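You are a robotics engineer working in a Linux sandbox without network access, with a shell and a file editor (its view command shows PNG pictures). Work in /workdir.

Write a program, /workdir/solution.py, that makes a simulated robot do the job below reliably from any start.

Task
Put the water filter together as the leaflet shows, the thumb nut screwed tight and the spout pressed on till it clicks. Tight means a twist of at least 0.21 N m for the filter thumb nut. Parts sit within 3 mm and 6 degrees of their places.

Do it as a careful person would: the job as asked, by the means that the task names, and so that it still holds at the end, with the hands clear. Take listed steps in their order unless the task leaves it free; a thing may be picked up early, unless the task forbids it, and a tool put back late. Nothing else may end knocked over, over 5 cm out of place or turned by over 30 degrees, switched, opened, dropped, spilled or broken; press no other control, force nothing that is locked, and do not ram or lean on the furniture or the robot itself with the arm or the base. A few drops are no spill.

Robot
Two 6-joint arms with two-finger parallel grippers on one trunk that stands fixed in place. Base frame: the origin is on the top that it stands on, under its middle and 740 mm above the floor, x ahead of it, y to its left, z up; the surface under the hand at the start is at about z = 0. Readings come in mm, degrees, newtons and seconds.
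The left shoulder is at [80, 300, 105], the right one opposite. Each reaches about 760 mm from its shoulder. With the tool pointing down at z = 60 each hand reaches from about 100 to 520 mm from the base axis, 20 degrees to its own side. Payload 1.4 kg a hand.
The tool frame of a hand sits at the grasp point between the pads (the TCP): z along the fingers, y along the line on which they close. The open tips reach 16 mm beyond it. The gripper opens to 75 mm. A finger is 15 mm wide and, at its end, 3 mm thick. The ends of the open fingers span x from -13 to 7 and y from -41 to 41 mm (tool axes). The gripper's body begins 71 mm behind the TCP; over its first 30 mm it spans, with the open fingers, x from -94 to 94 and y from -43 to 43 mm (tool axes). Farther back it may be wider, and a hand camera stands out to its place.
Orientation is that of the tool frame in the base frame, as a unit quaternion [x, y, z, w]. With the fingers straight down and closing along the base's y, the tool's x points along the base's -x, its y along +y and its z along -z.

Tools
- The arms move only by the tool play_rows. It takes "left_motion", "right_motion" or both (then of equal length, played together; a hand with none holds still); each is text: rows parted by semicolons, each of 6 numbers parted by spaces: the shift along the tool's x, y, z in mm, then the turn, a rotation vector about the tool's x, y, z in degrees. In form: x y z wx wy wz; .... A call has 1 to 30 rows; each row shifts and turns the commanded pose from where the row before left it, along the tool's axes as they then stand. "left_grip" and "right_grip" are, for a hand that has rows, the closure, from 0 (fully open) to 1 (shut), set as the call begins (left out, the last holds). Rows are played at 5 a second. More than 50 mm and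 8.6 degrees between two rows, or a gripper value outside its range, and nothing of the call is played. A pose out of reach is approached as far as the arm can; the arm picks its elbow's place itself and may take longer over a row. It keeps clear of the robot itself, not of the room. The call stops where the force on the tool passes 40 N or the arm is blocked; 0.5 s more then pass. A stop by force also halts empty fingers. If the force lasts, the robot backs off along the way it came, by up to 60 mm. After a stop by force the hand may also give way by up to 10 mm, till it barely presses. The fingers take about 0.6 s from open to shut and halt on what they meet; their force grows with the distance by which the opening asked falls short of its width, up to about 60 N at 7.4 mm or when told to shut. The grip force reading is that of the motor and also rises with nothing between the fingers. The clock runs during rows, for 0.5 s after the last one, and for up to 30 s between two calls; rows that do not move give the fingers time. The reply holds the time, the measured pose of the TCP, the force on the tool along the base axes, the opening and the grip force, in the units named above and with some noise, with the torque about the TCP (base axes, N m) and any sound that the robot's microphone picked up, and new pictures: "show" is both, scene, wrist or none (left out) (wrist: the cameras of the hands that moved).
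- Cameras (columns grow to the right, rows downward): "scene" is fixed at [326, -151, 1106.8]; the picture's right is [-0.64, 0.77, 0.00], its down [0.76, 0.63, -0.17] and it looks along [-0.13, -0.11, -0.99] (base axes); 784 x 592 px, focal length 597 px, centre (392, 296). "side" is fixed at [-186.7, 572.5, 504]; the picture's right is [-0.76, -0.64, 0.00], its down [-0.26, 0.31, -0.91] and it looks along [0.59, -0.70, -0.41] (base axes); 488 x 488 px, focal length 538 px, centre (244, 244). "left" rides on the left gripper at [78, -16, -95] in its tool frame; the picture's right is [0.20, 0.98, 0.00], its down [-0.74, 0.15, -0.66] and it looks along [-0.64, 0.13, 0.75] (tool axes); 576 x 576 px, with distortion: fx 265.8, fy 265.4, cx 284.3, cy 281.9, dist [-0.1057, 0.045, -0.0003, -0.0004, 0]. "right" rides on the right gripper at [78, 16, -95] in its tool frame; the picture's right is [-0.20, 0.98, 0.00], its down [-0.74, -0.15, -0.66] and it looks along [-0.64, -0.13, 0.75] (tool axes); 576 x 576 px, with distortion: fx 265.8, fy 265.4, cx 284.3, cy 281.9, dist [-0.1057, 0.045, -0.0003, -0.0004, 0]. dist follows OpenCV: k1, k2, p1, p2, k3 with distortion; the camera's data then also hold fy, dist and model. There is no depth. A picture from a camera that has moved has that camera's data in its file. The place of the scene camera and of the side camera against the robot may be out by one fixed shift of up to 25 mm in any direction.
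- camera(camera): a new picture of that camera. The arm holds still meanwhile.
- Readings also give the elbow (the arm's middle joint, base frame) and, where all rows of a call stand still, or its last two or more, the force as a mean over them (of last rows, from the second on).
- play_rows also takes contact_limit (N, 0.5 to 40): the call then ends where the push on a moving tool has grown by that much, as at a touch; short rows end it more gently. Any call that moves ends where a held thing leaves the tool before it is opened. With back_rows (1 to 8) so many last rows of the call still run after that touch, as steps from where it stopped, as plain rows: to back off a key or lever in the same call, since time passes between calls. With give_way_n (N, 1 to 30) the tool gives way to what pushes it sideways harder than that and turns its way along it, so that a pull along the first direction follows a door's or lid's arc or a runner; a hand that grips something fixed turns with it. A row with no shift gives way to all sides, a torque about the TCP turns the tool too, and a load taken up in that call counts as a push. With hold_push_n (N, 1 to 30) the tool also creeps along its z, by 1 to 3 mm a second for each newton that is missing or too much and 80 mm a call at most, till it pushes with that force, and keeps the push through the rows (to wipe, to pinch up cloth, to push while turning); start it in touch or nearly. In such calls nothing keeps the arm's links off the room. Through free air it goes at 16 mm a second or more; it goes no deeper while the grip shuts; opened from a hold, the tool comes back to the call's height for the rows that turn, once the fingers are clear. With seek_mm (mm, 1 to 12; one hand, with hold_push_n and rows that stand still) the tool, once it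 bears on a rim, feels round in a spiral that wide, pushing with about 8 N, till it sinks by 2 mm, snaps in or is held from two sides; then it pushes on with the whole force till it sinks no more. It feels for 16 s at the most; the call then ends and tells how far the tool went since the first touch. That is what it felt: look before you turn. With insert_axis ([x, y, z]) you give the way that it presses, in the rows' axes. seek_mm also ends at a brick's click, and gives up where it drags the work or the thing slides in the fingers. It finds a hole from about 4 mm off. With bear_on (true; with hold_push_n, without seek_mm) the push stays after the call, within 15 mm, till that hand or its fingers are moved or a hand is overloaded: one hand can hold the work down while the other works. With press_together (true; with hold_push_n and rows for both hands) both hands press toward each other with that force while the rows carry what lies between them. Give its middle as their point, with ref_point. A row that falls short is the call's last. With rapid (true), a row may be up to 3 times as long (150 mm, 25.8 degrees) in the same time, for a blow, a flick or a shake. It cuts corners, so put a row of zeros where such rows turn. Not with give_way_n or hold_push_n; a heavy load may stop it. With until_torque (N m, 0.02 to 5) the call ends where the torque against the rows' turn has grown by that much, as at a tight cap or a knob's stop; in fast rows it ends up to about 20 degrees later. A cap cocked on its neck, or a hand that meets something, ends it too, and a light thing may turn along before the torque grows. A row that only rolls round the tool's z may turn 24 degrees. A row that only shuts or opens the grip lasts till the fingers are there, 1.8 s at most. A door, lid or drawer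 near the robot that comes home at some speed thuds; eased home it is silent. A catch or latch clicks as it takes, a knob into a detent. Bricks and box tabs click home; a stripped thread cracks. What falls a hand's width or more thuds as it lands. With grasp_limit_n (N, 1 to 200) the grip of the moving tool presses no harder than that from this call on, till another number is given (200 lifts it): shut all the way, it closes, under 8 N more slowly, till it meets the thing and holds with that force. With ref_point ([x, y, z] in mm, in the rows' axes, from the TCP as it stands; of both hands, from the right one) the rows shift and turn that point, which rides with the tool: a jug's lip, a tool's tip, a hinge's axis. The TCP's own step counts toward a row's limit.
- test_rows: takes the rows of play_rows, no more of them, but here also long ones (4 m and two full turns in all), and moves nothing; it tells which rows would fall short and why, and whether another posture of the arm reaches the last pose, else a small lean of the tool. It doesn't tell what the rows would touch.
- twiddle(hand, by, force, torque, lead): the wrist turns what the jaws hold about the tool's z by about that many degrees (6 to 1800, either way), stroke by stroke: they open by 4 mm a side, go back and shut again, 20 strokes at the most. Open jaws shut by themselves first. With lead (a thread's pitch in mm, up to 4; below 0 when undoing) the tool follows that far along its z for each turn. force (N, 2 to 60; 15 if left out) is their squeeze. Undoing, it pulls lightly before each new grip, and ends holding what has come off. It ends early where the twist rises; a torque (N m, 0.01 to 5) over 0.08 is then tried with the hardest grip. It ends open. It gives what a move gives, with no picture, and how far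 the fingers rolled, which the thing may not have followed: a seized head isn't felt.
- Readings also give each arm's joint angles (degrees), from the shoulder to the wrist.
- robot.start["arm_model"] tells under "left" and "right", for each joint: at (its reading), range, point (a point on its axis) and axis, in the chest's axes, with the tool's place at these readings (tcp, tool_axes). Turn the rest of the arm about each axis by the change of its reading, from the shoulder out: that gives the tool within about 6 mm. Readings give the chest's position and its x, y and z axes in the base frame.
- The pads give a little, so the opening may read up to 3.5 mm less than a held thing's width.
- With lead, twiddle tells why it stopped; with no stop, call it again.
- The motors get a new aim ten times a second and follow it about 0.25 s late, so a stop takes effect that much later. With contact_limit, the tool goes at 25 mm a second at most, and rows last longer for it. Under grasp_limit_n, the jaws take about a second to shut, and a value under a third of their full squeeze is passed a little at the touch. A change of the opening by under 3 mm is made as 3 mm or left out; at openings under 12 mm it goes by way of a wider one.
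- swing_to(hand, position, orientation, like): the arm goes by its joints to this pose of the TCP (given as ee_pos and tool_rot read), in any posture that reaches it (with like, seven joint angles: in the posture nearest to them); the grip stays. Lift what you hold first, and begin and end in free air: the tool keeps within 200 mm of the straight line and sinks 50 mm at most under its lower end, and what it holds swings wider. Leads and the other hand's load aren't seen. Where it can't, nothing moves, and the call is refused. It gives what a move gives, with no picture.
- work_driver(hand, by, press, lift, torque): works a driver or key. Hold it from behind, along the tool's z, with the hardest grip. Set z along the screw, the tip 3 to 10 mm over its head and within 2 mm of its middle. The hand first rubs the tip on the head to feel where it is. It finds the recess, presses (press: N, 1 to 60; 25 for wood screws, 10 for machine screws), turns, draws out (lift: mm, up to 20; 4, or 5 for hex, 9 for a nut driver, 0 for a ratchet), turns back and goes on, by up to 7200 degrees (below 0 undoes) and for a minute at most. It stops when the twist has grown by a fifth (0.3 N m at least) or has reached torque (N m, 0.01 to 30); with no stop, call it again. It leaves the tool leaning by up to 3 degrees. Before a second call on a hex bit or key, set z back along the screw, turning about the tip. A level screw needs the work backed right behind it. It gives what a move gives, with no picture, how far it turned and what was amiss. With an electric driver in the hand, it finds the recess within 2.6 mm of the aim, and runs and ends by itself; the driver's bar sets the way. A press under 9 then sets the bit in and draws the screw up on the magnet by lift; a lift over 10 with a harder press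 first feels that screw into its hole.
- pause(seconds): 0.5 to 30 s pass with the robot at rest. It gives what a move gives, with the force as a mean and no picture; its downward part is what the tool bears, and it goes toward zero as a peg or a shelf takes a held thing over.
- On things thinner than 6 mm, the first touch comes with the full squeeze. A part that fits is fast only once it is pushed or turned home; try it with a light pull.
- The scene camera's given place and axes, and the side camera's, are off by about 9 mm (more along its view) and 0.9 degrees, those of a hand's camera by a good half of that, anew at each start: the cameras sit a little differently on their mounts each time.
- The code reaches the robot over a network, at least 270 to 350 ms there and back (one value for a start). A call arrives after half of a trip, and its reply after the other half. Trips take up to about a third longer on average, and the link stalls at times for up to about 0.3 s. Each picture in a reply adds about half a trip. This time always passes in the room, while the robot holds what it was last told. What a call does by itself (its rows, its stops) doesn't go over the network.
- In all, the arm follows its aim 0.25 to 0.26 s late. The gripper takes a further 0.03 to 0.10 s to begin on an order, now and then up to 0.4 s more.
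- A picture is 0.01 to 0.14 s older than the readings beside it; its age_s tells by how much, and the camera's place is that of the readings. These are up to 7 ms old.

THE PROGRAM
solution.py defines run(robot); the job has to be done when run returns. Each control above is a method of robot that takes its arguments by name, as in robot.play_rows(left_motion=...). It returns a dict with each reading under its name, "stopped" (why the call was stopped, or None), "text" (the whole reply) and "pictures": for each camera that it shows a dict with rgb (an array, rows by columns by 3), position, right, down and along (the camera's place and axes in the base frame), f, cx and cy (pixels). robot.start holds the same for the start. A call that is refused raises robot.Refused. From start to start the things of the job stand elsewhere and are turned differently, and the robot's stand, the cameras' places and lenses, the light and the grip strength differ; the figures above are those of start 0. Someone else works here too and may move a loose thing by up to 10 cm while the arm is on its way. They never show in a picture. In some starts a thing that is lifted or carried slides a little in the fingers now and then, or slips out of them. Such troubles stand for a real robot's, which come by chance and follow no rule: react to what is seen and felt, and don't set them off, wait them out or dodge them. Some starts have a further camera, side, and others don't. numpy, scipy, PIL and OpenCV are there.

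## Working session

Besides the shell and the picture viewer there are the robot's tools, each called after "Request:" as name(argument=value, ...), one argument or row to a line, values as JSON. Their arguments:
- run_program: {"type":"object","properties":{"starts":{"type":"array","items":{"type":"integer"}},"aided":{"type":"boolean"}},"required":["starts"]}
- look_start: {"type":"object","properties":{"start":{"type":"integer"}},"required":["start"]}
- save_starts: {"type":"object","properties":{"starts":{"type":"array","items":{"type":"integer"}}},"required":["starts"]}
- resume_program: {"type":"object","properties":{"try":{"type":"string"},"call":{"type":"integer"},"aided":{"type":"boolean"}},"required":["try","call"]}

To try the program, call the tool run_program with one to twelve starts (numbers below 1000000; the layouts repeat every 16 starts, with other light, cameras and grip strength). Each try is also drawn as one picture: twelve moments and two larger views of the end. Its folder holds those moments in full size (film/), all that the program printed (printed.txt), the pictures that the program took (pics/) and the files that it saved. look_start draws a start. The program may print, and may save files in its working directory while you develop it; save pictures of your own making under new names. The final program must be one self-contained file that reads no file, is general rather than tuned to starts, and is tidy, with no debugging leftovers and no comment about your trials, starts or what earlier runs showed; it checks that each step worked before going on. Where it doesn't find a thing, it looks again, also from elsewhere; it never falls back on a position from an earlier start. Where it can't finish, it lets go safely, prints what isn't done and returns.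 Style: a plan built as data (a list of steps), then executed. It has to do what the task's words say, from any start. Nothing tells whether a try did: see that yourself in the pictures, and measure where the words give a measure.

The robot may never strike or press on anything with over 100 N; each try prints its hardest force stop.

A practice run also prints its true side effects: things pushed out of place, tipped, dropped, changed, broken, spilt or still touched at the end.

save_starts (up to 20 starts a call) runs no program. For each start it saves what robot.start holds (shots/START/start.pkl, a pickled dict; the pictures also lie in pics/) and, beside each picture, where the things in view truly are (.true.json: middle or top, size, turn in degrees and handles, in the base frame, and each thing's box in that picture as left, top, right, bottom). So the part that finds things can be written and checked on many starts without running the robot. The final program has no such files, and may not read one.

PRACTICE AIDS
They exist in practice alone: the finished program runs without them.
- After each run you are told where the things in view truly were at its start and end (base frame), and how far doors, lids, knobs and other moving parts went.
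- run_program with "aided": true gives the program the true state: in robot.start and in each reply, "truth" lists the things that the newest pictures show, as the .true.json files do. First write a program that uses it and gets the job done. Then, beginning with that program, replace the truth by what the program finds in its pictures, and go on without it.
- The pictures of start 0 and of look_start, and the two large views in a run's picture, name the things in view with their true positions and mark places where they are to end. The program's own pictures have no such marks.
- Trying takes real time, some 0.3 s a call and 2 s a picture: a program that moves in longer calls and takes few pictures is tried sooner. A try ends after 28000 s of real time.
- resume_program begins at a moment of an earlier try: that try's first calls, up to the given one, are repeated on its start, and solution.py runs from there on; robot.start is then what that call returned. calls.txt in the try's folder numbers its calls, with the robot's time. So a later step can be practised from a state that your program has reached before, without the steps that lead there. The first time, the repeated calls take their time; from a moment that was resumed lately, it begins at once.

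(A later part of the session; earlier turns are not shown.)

View /workdir/v/a.png

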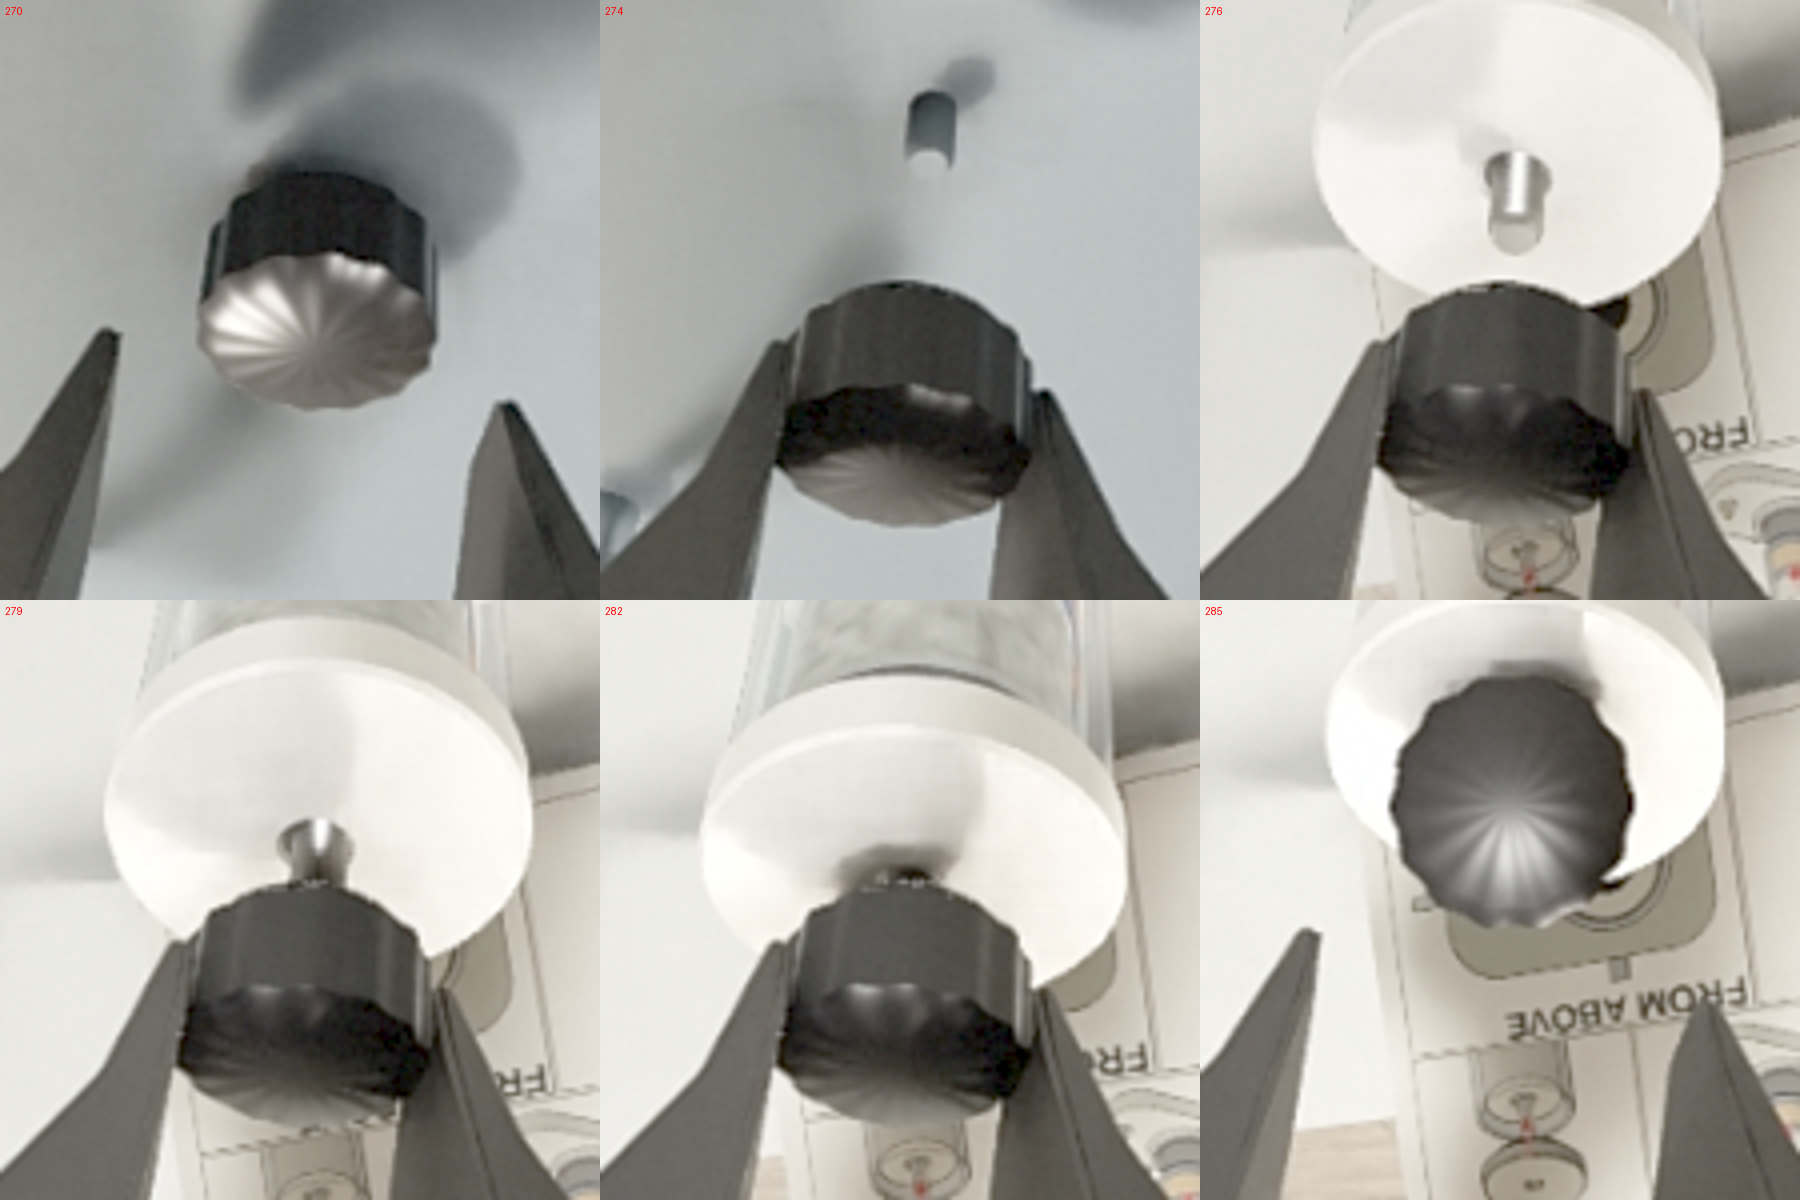

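```bash
cd /workdir && for d in runs/051_* runs/052_*; do echo "$d: $(awk '/== step 10/,/== step 11/' $d/log.txt | grep -E 'lower|settled|seat|in hand|slid' | cut -c1-90 | tr '\n' '|')"; done | cut -c1-520; echo; awk '/== step 10/,/== step 11/' runs/052_start128/log.txt 2>/dev/null | cut -c1-250 | head -40
```

```text
runs/051_start77:    in hand [-0.8  0.1 -1.8 -0.4  0.4 -1.1] [-0.1 -1.2]|   seat True 0.90 [ -0.1   0.2 159.6]|
runs/051_start84:    in hand [-1.4 -0.1 -1.3 -0.  -3.4 -1. ] [-0.3 -0.6]|   seat True 0.81 [ -0.1   0.1 159.4]|
runs/051_start85:    in hand [-1.4 -0.1 -1.7  0.5 -2.7 -0.7] [-0.5  0.1]|   slid? True 0.68 -> 0.65 [-3.5 -0.2  3.7  0.1 -1.8 -0.2]|   seat True 0.71 [  0.1   0.  159.6]|
runs/051_start86:    in hand [-1.3  0.   1.2 -0.  -3.1  0.1] [-0.  -0.5]|   seat True 0.81 [  0.1   0.1 159.5]|
runs/051_start87:    in hand [-0.5 -0.2  1.  -0.6 -0.8 -1. ] [-0.3 -0.7]|   seat True 0.86 [  0.4  -0.1 159.8]|
runs/051_start88:    in hand [-0.8 -0.2  0.6  0.5  0.5 -1. ] [-1.1 -0.9]|   seat True 0.81 [  0.1   0.1 160.2]|
runs/051_start89:    in hand [-0.3  0.2 -1.4 -0.2  0.3 -0.1] [-0.4 -0.9]|   seat True 0.77 [  0.1  -0.1 159.9]|
runs/051_start90:    in hand [ 1.8 -0.   0.7  0.2  0.1 -0.9] [-0.6 -0.9]|   seat True 0.84 [ -0.1   0.1 159.5]|
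runs/051_start92:    in hand [-1.  -0.2  0.1  0.2  0.1 -1.6] [-0.6 -1. ]|   slid? True 0.68 -> 0.73 [ 2.5 -0.1 -2.8 -0.1  0.6 -0.1]|   to settled c220 [  0.6  -0.1 168.5] sd [0.7 0.3 0.5] tilt [0.4 0.2] F [3.9 0.6 2.8]|   seat True 0.81 [  0.2   0.  159.7]|
runs/051_start93:    in hand [-3.6  0.  -2.2 -0.  -0.4 -0.3] [-0.8 -1.6]|   to settled c229 [ -0.7  -0.3 169. ] sd [0.7 0.3 0.5] tilt [ 0.5 -0.2] F [1.7 0.  2.9]|   slid? True 0.65 -> 0.65 [-0.3  0.   0.3 -0.2 -0.7 -0. ]|   seat True 0.74 [ -0.2   0.2 159.8]|
runs/051_start94:    slid? True 0.68 -> 0.68 [ 0.1  0.  -0.1 -0.   0.1 -0.1]|   in hand [-0.1  0.1 -1.   0.1  0.3 -0.1] [-0.4 -1.3]|   slid? True 0.68 -> 0.48 [ 6.9 -0.2 -8.5 -0.5  9.9  0.1]|   to settled c222 [ -1.2   0.2 169.3] sd [0.7 0.3 0.5] tilt [1.3 0.1] F [-1.6  0.4 -0.3]|   slid? False 0.65 -> 0.40 [ 7.3  0.  -8.  -0.2 11.3 -0.1]|   seat True 0.84 [ -0.    0.  159.6]|
runs/051_start95:    in hand [ 0.2  0.1 -0.4 -0.4 -0.5 -0.1] [-0.5 -0.6]|   seat True 0.87 [ -0.   -0.1 159.6]|
runs/052_start120:    in hand [ 1.2 -0.1  0.8 -0.  -0.7 -1.6] [-0.5 -0.9]|   to settled c225 [ -0.5   0.2 169. ] sd [0.7 0.3 0.5] tilt [ 0.4 -0.5] F [1.3 1.1 1.3]|   seat True 0.87 [ -0.    0.2 160.1]|
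runs/052_start121:    in hand [-0.9  0.1 -0.7 -0.1  0.6 -0.3] [-0.2 -1.2]|   seat True 0.87 [ -0.   -0.1 159.9]|
runs/052_start122:    in hand [ 2.7 -0.   0.6 -0.3 -0.1 -1.4] [-0.4 -1.3]|   seat True 0.84 [ -0.1   0.  159.7]|
runs/052_start123:    in hand [-0.3 -0.  -1.1 -0.2  1.3 -1.2] [ 0.2 -0.1]|   slid? True 0.67 -> 0.71 [ 0.1  0.  -0.2 -0.1 -0.2 -0.1]|   slid? True 0.68 -> 0.65 [-3.2 -0.1  3.2  0.1 -1.1 -0.2]|   to settled c241 [ -0.3  -0.2 167.7] sd [0.7 0.3 0.5] tilt [0.9 0.4] F [2.5 0.1 2.1]|   seat True 0.81 [ -0.1  -0.2 160. ]|
runs/052_start124:    in hand [-3.3  0.1  1.  -0.  -3.  -1.1] [ 0.1 -0.4]|   seat True 0.77 [  0.2  -0.3 160.2]|
runs/052_start125:    in hand [ 0.3 -0.1 -0.2  0.1  0.4 -0.7] [-0.5 -1. ]|   seat True 0.71 [ -0.1  -0.1 159.6]|
runs/052_start126:    in hand [-0.4  0.   0.1 -0.2 -2.8 -0.9] [ 0.1 -0.5]|   to settled c222 [ -0.6   0.2 168.2] sd [0.6 0.3 0.5] tilt [ 1.4 -0.3] F [ 2.7 -0.7  2.9|   seat True 0.84 [ -0.2   0.1 159.8]|
runs/052_start127:    in hand [ 0.3 -0.1  0.6 -0.7 -0.2 -1.4] [-0.3 -0.7]|   to settled c234 [  0.7   0.3 168.7] sd [0.7 0.3 0.5] tilt [0.8 0.6] F [2.9 0.2 4.1]|   seat True 0.77 [  0.    0.1 159.6]|
runs/052_start128:    in hand [-2.2  0.1 -1.5  0.8  0.2  1.6] [-0.9 -0.7]|   slid? True 0.62 -> 0.69 [-0.6 -0.1  0.7 -0.1 -0.3 -0.2]|   slid? True 0.69 -> 0.69 [-0.6 -0.1  0.7 -0.3 -0.3 -0.1]|   slid? True 0.61 -> 0.77 [-1.7 -0.2  1.7 -0.2 -1.4 -0.3]|   seat True 0.77 [ -0.1   0.  159.6]|
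runs/052_start96:    in hand [-2.5  0.1  1.1 -0.  -3.6  1.2] [-0.3 -0.9]|   seat True 0.73 [ -0.1   0.4 160.2]|
runs/052_start97:    in hand [ 0.6  0.2  0.3 -0.   0.1  0. ] [-0.7 -1. ]|   seat True 0.77 [ -0.2   0.  159.7]|
runs/052_start99:    in hand [-0.5 -0.3  0.3  0.6 -1.1 -1.5] [-0.8 -0.1]|   seat True 0.74 [  0.    0.  159.5]|

== step 10 set the thumb nut on the rod call 209 t 537 cpu 34
   choose nut [-16.5 -16.5 -16.5 -16.5   3.    7.5   7.    6.5]
   look 71 c211 r g0.02 jump [-0.2  0.1 -0.1 -0.   0.   0. ] tr10 nu8 sp8
   look 72 c213 r g0.01 jump [-0.5  0.2  0.1  0.   0.   0.1] tr6 nu7 sp8
   at [-0.1  0.7  0.9  1.2 -0.9  1.3]
   gap 30.7
   look 73 c217 r g0.01 jump [ 0.2 -0.6  0.  -0.1 -0.  -0.1] tr9 nu7 sp8
   in hand [-2.2  0.1 -1.5  0.8  0.2  1.6] [-0.9 -0.7]
   look 74 c219 r g0.02 jump [-0.2 -0.2  0.  -0.   0.  -0. ] tr9 ba8 tr10 li9 RI5 di7 mi9 re7 DI6 nu6 di7 ca6 sl6 sp9
   slid? True 0.62 -> 0.69 [-0.6 -0.1  0.7 -0.1 -0.3 -0.2]
   to 172.0 c220 [ -0.3   0.3 170.6] sd [0.7 0.3 0.5] tilt [0.8 0.2] F [ 2.1 -0.3  2. ]
   look 75 c221 r g0.03 jump [ 0.3 -0.1  0.   0.  -0.1 -0. ] tr9 ba8 tr10 li9 RI5 di8 mi7 re7 di6 nu7 di7 ca7 sl7 sp9
   slid? True 0.69 -> 0.69 [-0.6 -0.1  0.7 -0.3 -0.3 -0.1]
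   to 157.3 c222 [ -0.    0.1 159.6] sd [0.7 0.3 0.5] tilt [0.8 0. ] F [ 2.8 -0.4  5.4]
   look 76 c223 r g0.02 jump [ 0.1 -0.2 -0.  -0.   0.1 -0.1] tr10 ba8 li10 RI5 di7 mi8 re7 di7 nu6 di8 ca6 sl6 sp9
   slid? True 0.61 -> 0.77 [-1.7 -0.2  1.7 -0.2 -1.4 -0.3]
   look 77 c226 r g0.02 jump [-0.1 -0.1 -0.1  0.   0.  -0.1] tr9 ba8 tr10 li9 RI5 di7 mi8 re7 di6 nu8 di8 CA5 sl7 sp9
   seat True 0.77 [ -0.1   0.  159.6]
saved p10 at call 226
== step 11 run the thumb nut down call 226 t 576 cpu 37
```

```bash
cd /workdir && cat src/b_belief.py src/c_view.py src/e_sight.py; cat dbg.py
```

```text
# ---------------------------------------------------------------- what is known, and how well

class Belief:
    """The joint covariance of everything that the pictures refine: arms, cameras and things."""

    def __init__(self):
        self.members = []
        self.cover = np.zeros((0, 0))

    def join(self, member, spread):
        member.slots = len(self.cover) + np.arange(len(spread))
        self.members.append(member)
        self.cover = block_diag(self.cover, np.diag(np.square(spread)))

    def shift(self, step):
        for member in self.members:
            member.shift(step[member.slots])

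    def loosen(self, slots, spread, keep=1.0):
        factor = np.ones(len(self.cover))
        factor[slots] = keep
        self.cover *= np.outer(factor, factor)
        self.cover[slots, slots] += np.square(spread)


def levered(jacobian, lever):
    """The Jacobian of a point that rides on a frame, `lever` away from its origin."""
    return np.vstack([jacobian[:3] + np.radians(np.cross(jacobian[3:].T, lever).T), jacobian[3:]])


class Frame:
    """An uncertain placement, in the room or riding on a parent."""

    def __init__(self, belief, local, spread, parent=None):
        self.belief, self.local, self.parent = belief, local, parent
        belief.join(self, spread)

    @property
    def pose(self):
        return self.parent.pose * self.local if self.parent else self.local

    def shift(self, step):
        self.local = self.local.nudged(step)

    def put(self, pose, spread, parent=None):
        self.local, self.parent = parent.pose.inverse() * pose if parent else pose, parent
        self.belief.loosen(self.slots, spread, keep=0.0)

    def loosen(self, spread, pivot=None):
        """Allow for a further shift, and a turn about a pivot (in the parent's axes)."""
        root = levered(np.diag(spread), np.zeros(3) if pivot is None else self.local.origin - pivot)
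        self.belief.cover[np.ix_(self.slots, self.slots)] += root @ root.T

    def jacobian(self):
        """Shift and turn of the frame, in the room's axes, for each entry of the belief."""
        result, axes = np.zeros((6, len(self.belief.cover))), np.eye(3)
        if self.parent:
            axes = self.parent.pose.axes
            result = levered(self.parent.jacobian(), axes @ self.local.origin)
        result[:, self.slots] = block_diag(axes, axes)
        return result


# ---------------------------------------------------------------- pictures

TONES = np.array([[0.3, 0.5, 0.2], [0.8, -0.8, 0.0], [0.35, 0.35, -0.7]], np.float32)


def told_pose(picture):
    u, _, v = np.linalg.svd(np.array([picture["right"], picture["down"], picture["along"]], float).T)
    return Pose(u @ v, picture["position"])


def sample(image, pixels):
    """Values of an image at an array of (column, row) pairs with two leading axes."""
    return cv2.remap(image, pixels.astype(np.float32), None, cv2.INTER_LINEAR, borderMode=cv2.BORDER_REPLICATE)


def ramp(value, low, high):
    return np.clip((value - low) / (high - low), 0.0, 1.0)


class View:
    """A picture with its lens, prepared for measuring edges and colours."""

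    def __init__(self, picture, camera):
        self.rgb, self.camera, self.eye = np.asarray(picture["rgb"]), camera, camera.pose
        self.focal = np.array([picture["f"], picture.get("fy", picture["f"])], float)
        self.centre = np.array([picture["cx"], picture["cy"]], float) - 0.5
        self.radial = np.array(picture.get("dist", [0.0, 0.0])[:2], float)
        self.smooth = cv2.GaussianBlur(self.rgb.astype(np.float32), (0, 0), 0.7)
        self.tones = cv2.transform(np.sqrt(self.smooth + 8.0) * 16.0, TONES)
        self.open = np.pad(np.ones(np.array(self.rgb.shape[:2]) - 8, np.float32), 4)
        self.burnt = cv2.erode(np.float32(self.smooth.min(2) > 246.0), np.ones((3, 3), np.uint8))
        self.maps, self.in_front = {}, None

    def project(self, points):
        """Pixels of points given in the camera's axes."""
        flat = points[..., :2] / np.maximum(points[..., 2:], 1.0)
        r2 = np.minimum(flat[..., :1] ** 2 + flat[..., 1:] ** 2, 4.0)
        return flat * (1 + self.radial[0] * r2 + self.radial[1] * r2 ** 2) * self.focal + self.centre

    def shows(self, points):
        """Which points of the room lie in the picture; for a hand's camera only the near ones count."""
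        seen = self.eye.inverse()(points)
        pixels = self.project(seen)
        return ((seen[:, 2] > 40.0) & (np.linalg.norm(seen, axis=1) < (610.0 if self.camera.parent else np.inf))
                & np.all((pixels > 0.0) & (pixels < self.open.shape[::-1]), 1))

    def brightness(self, points):
        """The typical brightness at some points of the room."""
        return np.median(sample(self.smooth, self.project(self.eye.inverse()(points))[None]))

    def glare(self):
        """The share of the picture that is burnt out to plain white."""
        return np.average(self.burnt, weights=self.open)

    def trace(self, points, halves):
        """Pixels, half lengths (as vectors) and normals of edge pieces given in the camera's axes."""
        pixels = self.project(points)
        along = (self.project(points + 0.1 * halves) - pixels) * 10.0
        return pixels, along, along[..., ::-1] * [1.0, -1.0] / (np.linalg.norm(along, axis=-1, keepdims=True) + 1e-9)

    def block(self, points):
        """Leave out of all measuring what lies behind the hull of these points (camera's axes)."""
        hull = cv2.convexHull(np.clip(self.project(points), -3000, 3000).astype(np.int32))
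        cv2.fillConvexPoly(self.open, hull, 0.0)
        cv2.polylines(self.open, [hull], True, 0.0, 6)

    def nearest_edges(self, pixels, along, normals, spread, gains):
        """For each piece, the offset of the likeliest edge along its normal and a weight for it."""
        reach = np.ceil(2.5 * spread + 2.0)
        offsets = np.arange(-reach, reach + 0.01, 0.5)
        line = pixels[:, None] + offsets[:, None] * normals[:, None]
        profile = sum(sample(self.smooth, line + k * along[:, None]) for k in np.linspace(-0.8, 0.8, 5)) / 5.0 + 8.0
        profile = (5.3 * profile ** 1.5 / profile.mean(1, keepdims=True)) @ TONES.T * gains
        strength = np.linalg.norm(profile[:, 2:] - profile[:, :-2], axis=-1)
        before, here, after = strength[:, :-2], strength[:, 1:-1], strength[:, 2:]
        peak = (here > before) & (here >= after)
        place = offsets[2:-2] + 0.25 * (before - after) / np.minimum(before - 2 * here + after, -1e-6) * peak
        clear = np.maximum(here ** 2 - 2.0 * sample(self.slopes(gains)[1], pixels[:, None]), 0.0)
        odds = peak * clear / (clear + 16.0) * (1 + here / 30.0) * np.exp(-0.5 * (place / spread) ** 2)
        pick = np.arange(len(pixels)), np.argmax(odds, 1)
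        return place[pick], odds[pick] / (odds.sum(1) + 0.15)

    def slopes(self, gains):
        """Maps of the edges' doubled direction, and of the grain: the energy of slopes that follow no edge."""
        if gains not in self.maps:
            smooth = cv2.GaussianBlur(self.tones, (0, 0), 0.5) * np.float32(gains)
            dx, dy = (cv2.Sobel(smooth, cv2.CV_32F, *d, scale=0.125) for d in ((1, 0), (0, 1)))
            tensor = np.dstack([np.sum(dx * dx - dy * dy, -1), np.sum(2 * dx * dy, -1), np.sum(dx * dx + dy * dy, -1)])
            a, b, energy = cv2.split(cv2.GaussianBlur(tensor, (0, 0), 3.0))
            grain = cv2.erode(energy - np.hypot(a, b), np.ones((9, 9), np.uint8))
            self.maps[gains] = tensor[..., :2] * (self.open / (tensor[..., 2] + 12.0))[..., None], grain
        return self.maps[gains]

    def edge_support(self, pixels, normals, blur, gains):
        """Up to 1 for each piece: how clearly an edge with that normal runs through it."""
        if (gains, blur) not in self.maps:
            self.maps[gains, blur] = cv2.GaussianBlur(self.slopes(gains)[0], (0, 0), blur) * np.hypot(1.0, blur / 2.0)
        field = sample(self.maps[gains, blur], pixels)
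        nx, ny = normals[..., 0], normals[..., 1]
        return np.clip(field[..., 0] * (nx * nx - ny * ny) + field[..., 1] * 2 * nx * ny, -0.1, 1.0)

    def colours(self):
        """For each colour name, a map of how well the pixels answer to it."""
        if "colours" not in self.maps:
            pixels = self.smooth[::6, ::6].reshape(-1, 3)
            light = pixels.mean(1)
            plain = (np.ptp(pixels, axis=1) < 0.25 * light) & (light > np.median(light))
            grey = np.median(pixels[plain], axis=0) if plain.any() else np.full(3, 170.0)
            hue, rich, value = cv2.split(cv2.cvtColor((self.smooth + 5.0) / grey.astype(np.float32), cv2.COLOR_RGB2HSV))
            dull = ramp(rich, 0.6, 0.4)
            self.maps["colours"] = {
                "red": ramp(np.abs(wrap(hue)), 22, 12) * ramp(rich, 0.25, 0.45),
                "orange": ramp(np.abs(hue - 30), 20, 13) * ramp(rich, 0.3, 0.5),
                "blue": ramp(np.abs(hue - 218), 30, 18) * ramp(rich, 0.3, 0.5),
                "white": ramp(value, 0.8, 1.1) * ramp(rich, 0.3, 0.2),
                "black": ramp(value, 0.55, 0.3) * dull,
                "slate": ramp(value, 0.9, 0.7) * ramp(value, 0.1, 0.2) * dull * ramp(np.abs(hue - 205), 70, 45)}
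        return self.maps["colours"]


# ---------------------------------------------------------------- fitting shapes to pictures

def lying(shift, yaw=0.0, tilt=0.03):
    """The uncertainty of a thing that rests on a level surface."""
    return np.array([shift, shift, 0.1, tilt, tilt, yaw])


class Thing(Frame):
    def __init__(self, belief, kind, pose, spread, parent=None, shape=None):
        super().__init__(belief, pose, spread, parent)
        self.kind, self.shape = kind, shape or SHAPES[kind]
        self.match = self.shown = 0.0
        self.found = self.confirmed = self.doubted = self.fallen = False
        self.clues, self.hints = [], []
        self.home, self.stray, self.pointing = pose.origin, 0.0, np.zeros(3)

    def doubt(self):
        """Note that it is not where it was, though probably within `stray` of its `home`."""
        if not self.doubted:
            self.clues, self.hints = [], []
        self.doubted = True

    def standing(self):
        """Whether it rests on the table or on other things, and is not in a hand."""
        return self.parent is None or isinstance(self.parent, Thing)

    def middle(self):
        return self.pose(self.shape.height / 2.0 * EZ)


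class Outline:
    """The edge pieces of one thing that show in a view, and how they move with the belief."""

    def __init__(self, view, thing, others):
        eye, pose = view.camera.pose, thing.pose
        points, facing = thing.shape.facing(pose.inverse()(eye.origin))
        points = pose(points)
        seen = eye.inverse()(points)
        unblocked = sample(view.open, view.project(seen)[None])[0] > 0.99
        free = facing & (seen[:, 2] > 15.0) & (unblocked | (thing is view.in_front))
        for other in others:
            if free.any() and other.shape.tubes:
                back = other.pose.inverse()
                slack = -0.7 if other is thing or thing.parent is other or thing.parent is other.parent is not None else 2.0
                free[free] = ~other.shape.hides(back(eye.origin), back(points[free]), slack)
        self.thing, self.count, self.share = thing, free.sum(), free.sum() / max(facing.sum(), 1)
        if self.count:
            halves = thing.shape.pieces[free, 3:6] @ pose.axes.T @ eye.axes
            self.pixels, self.along, self.normals = view.trace(seen[free], halves)
            if thing.kind == "base" and np.linalg.norm(self.along, axis=1).sum() > 125.0:
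                self.share = max(self.share, 0.3)
            slopes = np.stack([view.project(seen[free] + 0.01 * axis) - self.pixels for axis in eye.axes], -1) * 100.0
            lever = (points[free] - pose.origin)[:, None]
            relative = thing.jacobian() - levered(view.camera.jacobian(), pose.origin - eye.origin)
            self.motion = np.concatenate([slopes, np.radians(np.cross(lever, slopes))], -1) @ relative


def outlines(view, things, others):
    found = [Outline(view, thing, others) for thing in things]
    return [outline for outline in found if outline.count >= 10]


def coat_factor(view, shape, pixels_of):
    """Between 0.25 and 1: how well the picture has the shape's colours at `pixels_of` its spots."""
    factor = 1.0
    for colour, spots in shape.coats:
        coat = sample(view.colours()[colour], pixels_of(spots)).mean(1)
        factor = factor * (0.25 + 0.75 * ramp(coat, 0.05, 0.65)) ** (1.0 / len(shape.coats))
    return factor


def rough_step(cover, view, lines):
    """A draw from the belief that lays some outlines onto the picture's edges, by sampling."""
    random = np.random.default_rng(len(lines))
    values, vectors = np.linalg.eigh(cover)
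    root = vectors * np.sqrt(np.maximum(values, 0.0))
    picks = [random.permutation(line.count)[:max(120 // len(lines), 36)] for line in lines]
    motions = [line.motion[pick] @ root for line, pick in zip(lines, picks)]
    across = np.vstack([np.einsum("ka,kan->kn", line.normals[pick], motion) for line, pick, motion in zip(lines, picks, motions)])
    _, sizes, ways = np.linalg.svd(across / np.sqrt(len(across)), False)
    if np.linalg.norm(sizes) < 0.7:
        return np.zeros(len(root))
    sizes, ways = sizes[sizes > 0.2][:7], ways[sizes > 0.2][:7]
    best, width = np.zeros((1, len(sizes))), np.full(len(sizes), 1.4)
    for blur in [b for b in (6.0, 6.0, 4.0, 3.0, 2.0) if b < 1.5 * np.linalg.norm(sizes)] + [1.4, 1.0, 0.7]:
        centres = best[random.integers(len(best), size=1500)]
        draws = np.vstack([best, centres + random.normal(size=centres.shape) * width])
        score = 0.0
        for line, pick, motion in zip(lines, picks, motions):
            shifts = (draws @ (motion @ ways.T).reshape(-1, len(sizes)).T).reshape(len(draws), -1, 2)
            support = view.edge_support(line.pixels[pick] + shifts, line.normals[pick], blur, line.thing.shape.gains).mean(1)
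            if sizes[0] > 6.0:
                seen = view.camera.pose.inverse() * line.thing.pose
                support *= coat_factor(view, line.thing.shape, lambda spots: view.project(seen(spots)) + shifts.mean(1)[:, None])
            score = score + support / len(lines)
        best = draws[np.argsort(0.004 * np.sum(draws ** 2, 1) - score)[:30]]
        width = np.minimum(0.7, (0.5 if blur < 6.0 else 0.8) * blur / sizes)
    return root @ ways.T @ best[0]


def refine(belief, view, things, others, prior, total, spreads):
    """Gauss-Newton on the edges, the belief being `total` away from its prior; gives both anew."""
    cover = prior
    for spread in spreads:
        rows, offsets, weights = [], [], []
        for line in outlines(view, things, others):
            offset, weight = view.nearest_edges(line.pixels, line.along, line.normals, spread, line.thing.shape.gains)
            telling = 1.0 - 0.75 * sample(view.burnt, line.pixels[None])[0]
            line.thing.match = np.average((np.abs(offset) < 1.2 * spread) * ramp(weight, 0.2, 0.6), weights=telling)
            rows.append(np.einsum("ka,kan->kn", line.normals, line.motion))
            offsets.append(offset)
            weights.append(weight / (line.thing.shape.fuzz ** 2 * (1.0 + line.count / 25.0)))
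        if not rows:
            break
        rows, offsets, weights = np.vstack(rows), np.concatenate(offsets), np.concatenate(weights)
        step = np.zeros(len(total))
        for _ in range(3):
            weighted = rows.T * (weights / (1.0 + ((offsets - rows @ step) / (0.7 * spread)) ** 2))
            cover = np.linalg.solve(np.eye(len(total)) + prior @ (weighted @ rows), prior)
            step = cover @ (weighted @ (offsets + rows @ total)) - total
        belief.shift(step)
        total = total + step
    view.eye = view.camera.pose
    return (cover + cover.T) / 2.0, total


def absorb(belief, view, things, others):
    """Match the things all together and the rest one by one; update the belief with those found."""
    prior, total, found = belief.cover.copy(), np.zeros(len(belief.cover)), []
    for thing in things:
        line = Outline(view, thing, others)
        thing.match, thing.found = 0.0, False
        near = np.linalg.norm(thing.pose(0.7 * thing.shape.height * EZ) - view.eye.origin) < 1.7 * view.focal[0]
        thing.shown = line.share * (near and line.count >= 16 and not (thing.fallen and thing.doubted))
    shown = sorted((thing for thing in things if thing.shown > 0.25), key=lambda thing: (thing.kind in FAINT, thing.kind == "tray", thing.shown < 0.7))
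    trusted = [thing for thing in shown if thing.standing() and not thing.doubted and (thing.confirmed or thing.kind != "tray")]
    tries = [(trusted, 0.0)] + [([thing], 0.0) for thing in shown]
    tries += [([thing], 1.0) for thing in shown if thing.shown > 0.5 and not thing.parent]
    for group, nudge in tries:
        lines = outlines(view, [thing for thing in group if not thing.found], others)
        if not lines:
            continue
        group, extra = [line.thing for line in lines], np.zeros(len(total))
        extra[group[0].slots] = (nudge * lying(4.0, 5.0 * group[0].shape.turned)) ** 2
        loose = belief.cover + np.diag(extra)
        step = rough_step(loose, view, lines)
        belief.shift(step)
        cover, step = refine(belief, view, group, others, loose, step, (1.6, 1.1, 0.8))
        good = [line.thing for line in lines if line.thing.match > line.thing.shape.least + 0.1 * nudge + max(5.0 / line.count - 0.15, 0.0)]
        if 2 * len(good) < len(group):
            belief.shift(-step)
            continue
        if len(good) < len(group):
            cover, step = refine(belief, view, good, others, loose, step, (1.0, 0.8))
        belief.cover, prior, total, found = cover, prior + np.diag(extra), total + step, found + good
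        for thing in good:
            thing.found = True
    belief.cover, _ = refine(belief, view, found, others, prior, total, (1.0, 0.8))


def unexplained(view, things):
    """The same view with the things that are known left out."""
    rest = copy(view)
    rest.open, rest.maps = view.open.copy(), {"colours": view.colours()}
    for thing in things:
        points = (view.eye.inverse() * thing.pose)(thing.shape.pieces[:, :3])
        if thing.kind == "tray":
            for point, pixel in zip(points, view.project(points)):
                if point[2] > 40.0:
                    radius = int(1.0 + 8.0 * view.focal[0] / np.linalg.norm(point))
                    cv2.circle(rest.open, pixel.astype(int), radius, 0.0, -1)
        elif thing.kind not in ("ribs", "spout") and points[:, 2].min() > 20.0:
            rest.block(points[(thing.shape.pieces[:, 2] < 40.0) | (thing.kind != "base")])
    return rest


def likeness(views, shape, axes, origins, blur, most):
    """How well some views show the shape at each of some places that lie close together.

    The lower, middle and upper third of the outline all have to show; `blur` is in mm.
    """
    support, room, count = np.zeros((3, len(origins), 3))
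    for view in views:
        eye = view.eye
        back = eye.inverse()
        points, facing = shape.facing(axes.T @ (eye.origin - origins.mean(0)))
        pick = np.flatnonzero(facing)
        pick = pick[np.argsort(shape.pieces[pick, 2], kind="stable")][np.linspace(0, len(pick) - 1, most).astype(int)]
        pixels, _, normals = view.trace(back(origins[:, None] + points[pick] @ axes.T), shape.pieces[pick, 3:6] @ axes.T @ eye.axes)
        scale = view.focal[0] / np.linalg.norm(eye.origin - origins.mean(0))
        width = 2.0 ** np.round(np.log2(np.clip(blur * scale, 0.5, 8.0)))
        free = sample(view.open, pixels)
        coat = coat_factor(view, shape, lambda spots: view.project(back(origins[:, None] + spots @ axes.T)))
        edges = view.edge_support(pixels, normals, width, shape.gains) * free
        support += (edges.T * coat).T.reshape(len(origins), 3, -1).mean(2)
        room += free.reshape(len(origins), 3, -1).mean(2)
        count += 1.0
    return np.prod(np.maximum(support / np.maximum(room, 0.7 * count ** 0.7), 0.02), 1) ** (1.0 / 3.0)


def sightings(views, shape, posture, low, high, rest):
    """The best places (score, pose) for a shape in a posture between two corners, best first.

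    `rest` turns points of the table into the places at which the thing could stand there.
    """
    def scores(origins, yaw, blur, most):
        pose = Pose(turn(EZ, yaw)) * posture
        return likeness(views, shape, pose.axes, origins + pose.origin, blur * step, most)

    span = shape.turns if posture is UPRIGHT else (360.0, 12.0 if shape.height > 50.0 else 30.0)
    turns = np.arange(0.0, *span) if span else np.zeros(1)
    step = float(np.clip(shape.radius / 6.0, 3.0 if posture is UPRIGHT else 5.0, 12.0))
    tile = np.mgrid[:16, :16, :1].reshape(3, -1).T * step
    seeds = []
    for corner in np.mgrid[low[0]:high[0]:16 * step, low[1]:high[1]:16 * step].reshape(2, -1).T:
        origins = tile + at_height(corner, 0.0)
        origins = rest(origins[np.all(origins[:, :2] < high[:2], 1)])
        origins = origins[views[-1].shows(origins)]
        for yaw in turns if len(origins) else ():
            score = scores(origins, yaw, 0.4, 48)
            seeds += [(score[k], origins[k], yaw) for k in np.argsort(-score)[:3]]
    seeds.sort(key=lambda seed: -seed[0])
    tried, found = [], []
    for _, origin, yaw in seeds:
        if len(found) < 8 and all(np.linalg.norm(origin - o) > 2.5 * step or abs(wrap(yaw - y)) > 65.0 for o, y in tried):
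            tried.append((origin, yaw))
            for share, blur, wide in ((0.5, 0.2, 2), (0.2, 0.08, 10), (0.08, 0.0, 2)):
                origins = origin + (np.mgrid[-2:3, -2:3, :1].reshape(3, -1).T * share * step)
                yaws = yaw + (np.arange(-wide, wide + 1) * share * span[1] if span else turns)
                table = np.array([scores(origins, y, blur, 150) for y in yaws])
                i, k = np.unravel_index(np.argmax(table), table.shape)
                origin, yaw = origins[k], yaws[i]
            found.append((table.max(), Pose(turn(EZ, yaw), origin) * posture))
    return sorted(found, key=lambda pair: -pair[0])
# ---- development harness
import pickle, os, time
np.set_printoptions(suppress=True, linewidth=220, precision=1)
KIND={'filter base':'base','seal ring':'ring','strainer disc':'disc','filter sleeve':'sleeve','filter lid':'lid','filter thumb nut':'nut','filter spout':'spout','cartridge tray':'tray','housing tray':'tray'}
DBG=dict(n=0,truth=[],calls=0)
import builtins
def log(*a):
    with open('log.txt','a') as f: builtins.print(*a,file=f)
def print(*a): log(*a);builtins.print(*a)
def truth_pose(t):
    R=turn(EZ,t['yaw']);o=at_height(t['centre'],t['foot_top_z'][0])
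    if t['name']=='filter base': o=o-R@[19.8,0,0]
    if t['name']=='filter spout': o=o-R@[17.7,0,0]
    return Pose(R,o)
def truth_of(thing):
    c=[t for t in DBG['truth'] if KIND.get(t['name'],t['name'])==thing.kind and 'foot_top_z' in t]
    return min(c,key=lambda t:np.linalg.norm(truth_pose(t).origin-thing.pose.origin)) if c else None
class Spy:
    def __init__(self,robot): DBG['truth']=robot.start.get('truth') or []; pickle.dump(dict(robot.start),open('start.pkl','wb')); self.r=robot; self.start=robot.start; self.Refused=robot.Refused
    def __getattr__(self,k):
        if k.startswith('__') or k=='r': raise AttributeError(k)
        f=getattr(self.r,k)
        def g(**kw):
            rep=f(**kw);DBG['calls']+=1
            if rep.get('truth'):
                new=rep['truth'];names=[t['name'] for t in new]
                DBG['truth']=new+[t for t in DBG['truth'] if t['name'] not in names or ('disc' in t['name'] and names.count(t['name'])<3 and min(np.linalg.norm(np.subtract(t['centre'],u['centre'])) for u in new if 'disc' in u['name'])>3 )]
            odd=[str(v)[:150] for kk,v in rep.items() if k!='test_rows' and v and ('reach' in kk or 'sound' in kk or 'heard' in kk or kk=='stopped')]
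            if odd: (log if 'torque grew' in odd[0] or odd==['snap'] else print)('  !',DBG['calls'],k,odd)
            DBG['last']=rep
            return rep
        return g
    def __getstate__(self): return {'x':1}
    def __setstate__(self,s): pass
def snap(cell,view,tag):
    im=(255*(view.rgb/255)**0.75).astype(np.uint8);im=cv2.resize(im,None,fx=2,fy=2,interpolation=cv2.INTER_CUBIC)
    for l in outlines(view,cell.things,cell.things):
        o,w=view.nearest_edges(l.pixels,l.along,l.normals,1,l.thing.shape.gains)
        for p,g in zip(l.pixels,(w>.3)&(np.abs(o)<1)): cv2.circle(im,(int((p[0]+.25)*16),int((p[1]+.25)*16)),8,(0,255,0) if g else (255,0,255),-1,cv2.LINE_AA,3)
    if view.camera is not cell.scene: im=im[::-1,::-1]
    cv2.imwrite('o%03d_%s.jpg'%(DBG['n'],tag),im[...,::-1],[1,88]);DBG['n']+=1
_look=Cell.look
def look(self,arm,*a,**k):
    b=arm.pose;v=_look(self,arm,*a,**k)
    log('   look',DBG['n'],'c%d'%DBG['calls'],arm.name[0],'g%.2f'%arm.glare,'jump',arm.pose.minus(b),' '.join('%s%.0f'%(t.kind[:2] if t.found else t.kind[:2].upper(),t.match*10) for t in self.things if t.shown>.25))
    pickle.dump((dict(rgb=v.rgb,f=v.focal[0],fy=v.focal[1],cx=v.centre[0]+.5,cy=v.centre[1]+.5,dist=v.radial),v.eye.axes,v.eye.origin,v.open>.5,[(t.kind,t.pose.axes,t.pose.origin,t.found) for t in self.things],DBG['truth']),open('v%03d.pkl'%DBG['n'],'wb'))
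    snap(self,v,arm.name[0]);return v
Cell.look=look
def report(cell,rel=None):
    out=[]
    for t in cell.things:
        tt=truth_of(t)
        if tt: out.append('%s%s'%(t.kind[:3],t.pose.origin-truth_pose(tt).origin))
    log('   est-true',' '.join(out))
def _module():
    import sys,types
    m=types.ModuleType('sol');m.__dict__.update({k:v for k,v in globals().items() if not k.startswith('__')});sys.modules['sol']=m
    for k,v in list(globals().items()):
        if isinstance(v,type) and v.__module__=='<run_path>': v.__module__='sol'
def save(obj,name):
    _module()
    pickle.dump((obj,dict(DBG,last=None)),open(name+'.pkl','wb'));log('saved',name,'at call',DBG['calls'])
def load(path,robot):
    _module()
    obj,d=pickle.load(open('/workdir/runs/'+path+'.pkl','rb'));DBG.update(d)
    cell=getattr(obj,'cell',obj)
    for t in cell.things: t.shape=SHAPES[t.kind]
    for t in cell.things+[a.fingers for a in cell.arms]: t.__dict__.setdefault('fallen',False);t.__dict__.setdefault('hints',[]);t.__dict__.setdefault('home',t.pose.origin);t.__dict__.setdefault('pointing',np.zeros(3))
    for o in [cell]+cell.arms: o.robot=robot;o.__dict__.setdefault('glare',0.)
    obj.__dict__.setdefault('shunned',[]);obj.__dict__.setdefault('setbacks',0)
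    for t in cell.all('ribs'): t.put(t.pose,np.zeros(6))
    return obj
def note(*a): log('  ',*a)
def note_offset(job,arm,tag=''):
    t=arm.held;b=job.base;cell=job.cell
    J=t.jacobian()[:3]-levered(b.jacobian(),t.pose.origin-b.pose.origin)[:3]
    R=turn(EZ,arm.q[0]).T
    log('   to',tag,'c%d'%DBG['calls'],np.round(R@(t.pose.origin-b.pose.origin),1),'sd',np.sqrt(np.diag(R@J@cell.belief.cover@J.T@R.T)),'tilt',R[:2,:2]@np.degrees(t.pose.axes[:2,2]),'F',R@arm.force)
_send=Arm.send
def send(self,commands,*a,**k):
    ok=_send(self,commands,*a,**k)
    with open('joints.pkl','ab') as f: pickle.dump((self.name,DBG['calls'],ok,np.array(commands[-1]),self.q.copy(),self.force,self.torque),f)
    return ok
Arm.send=send
```

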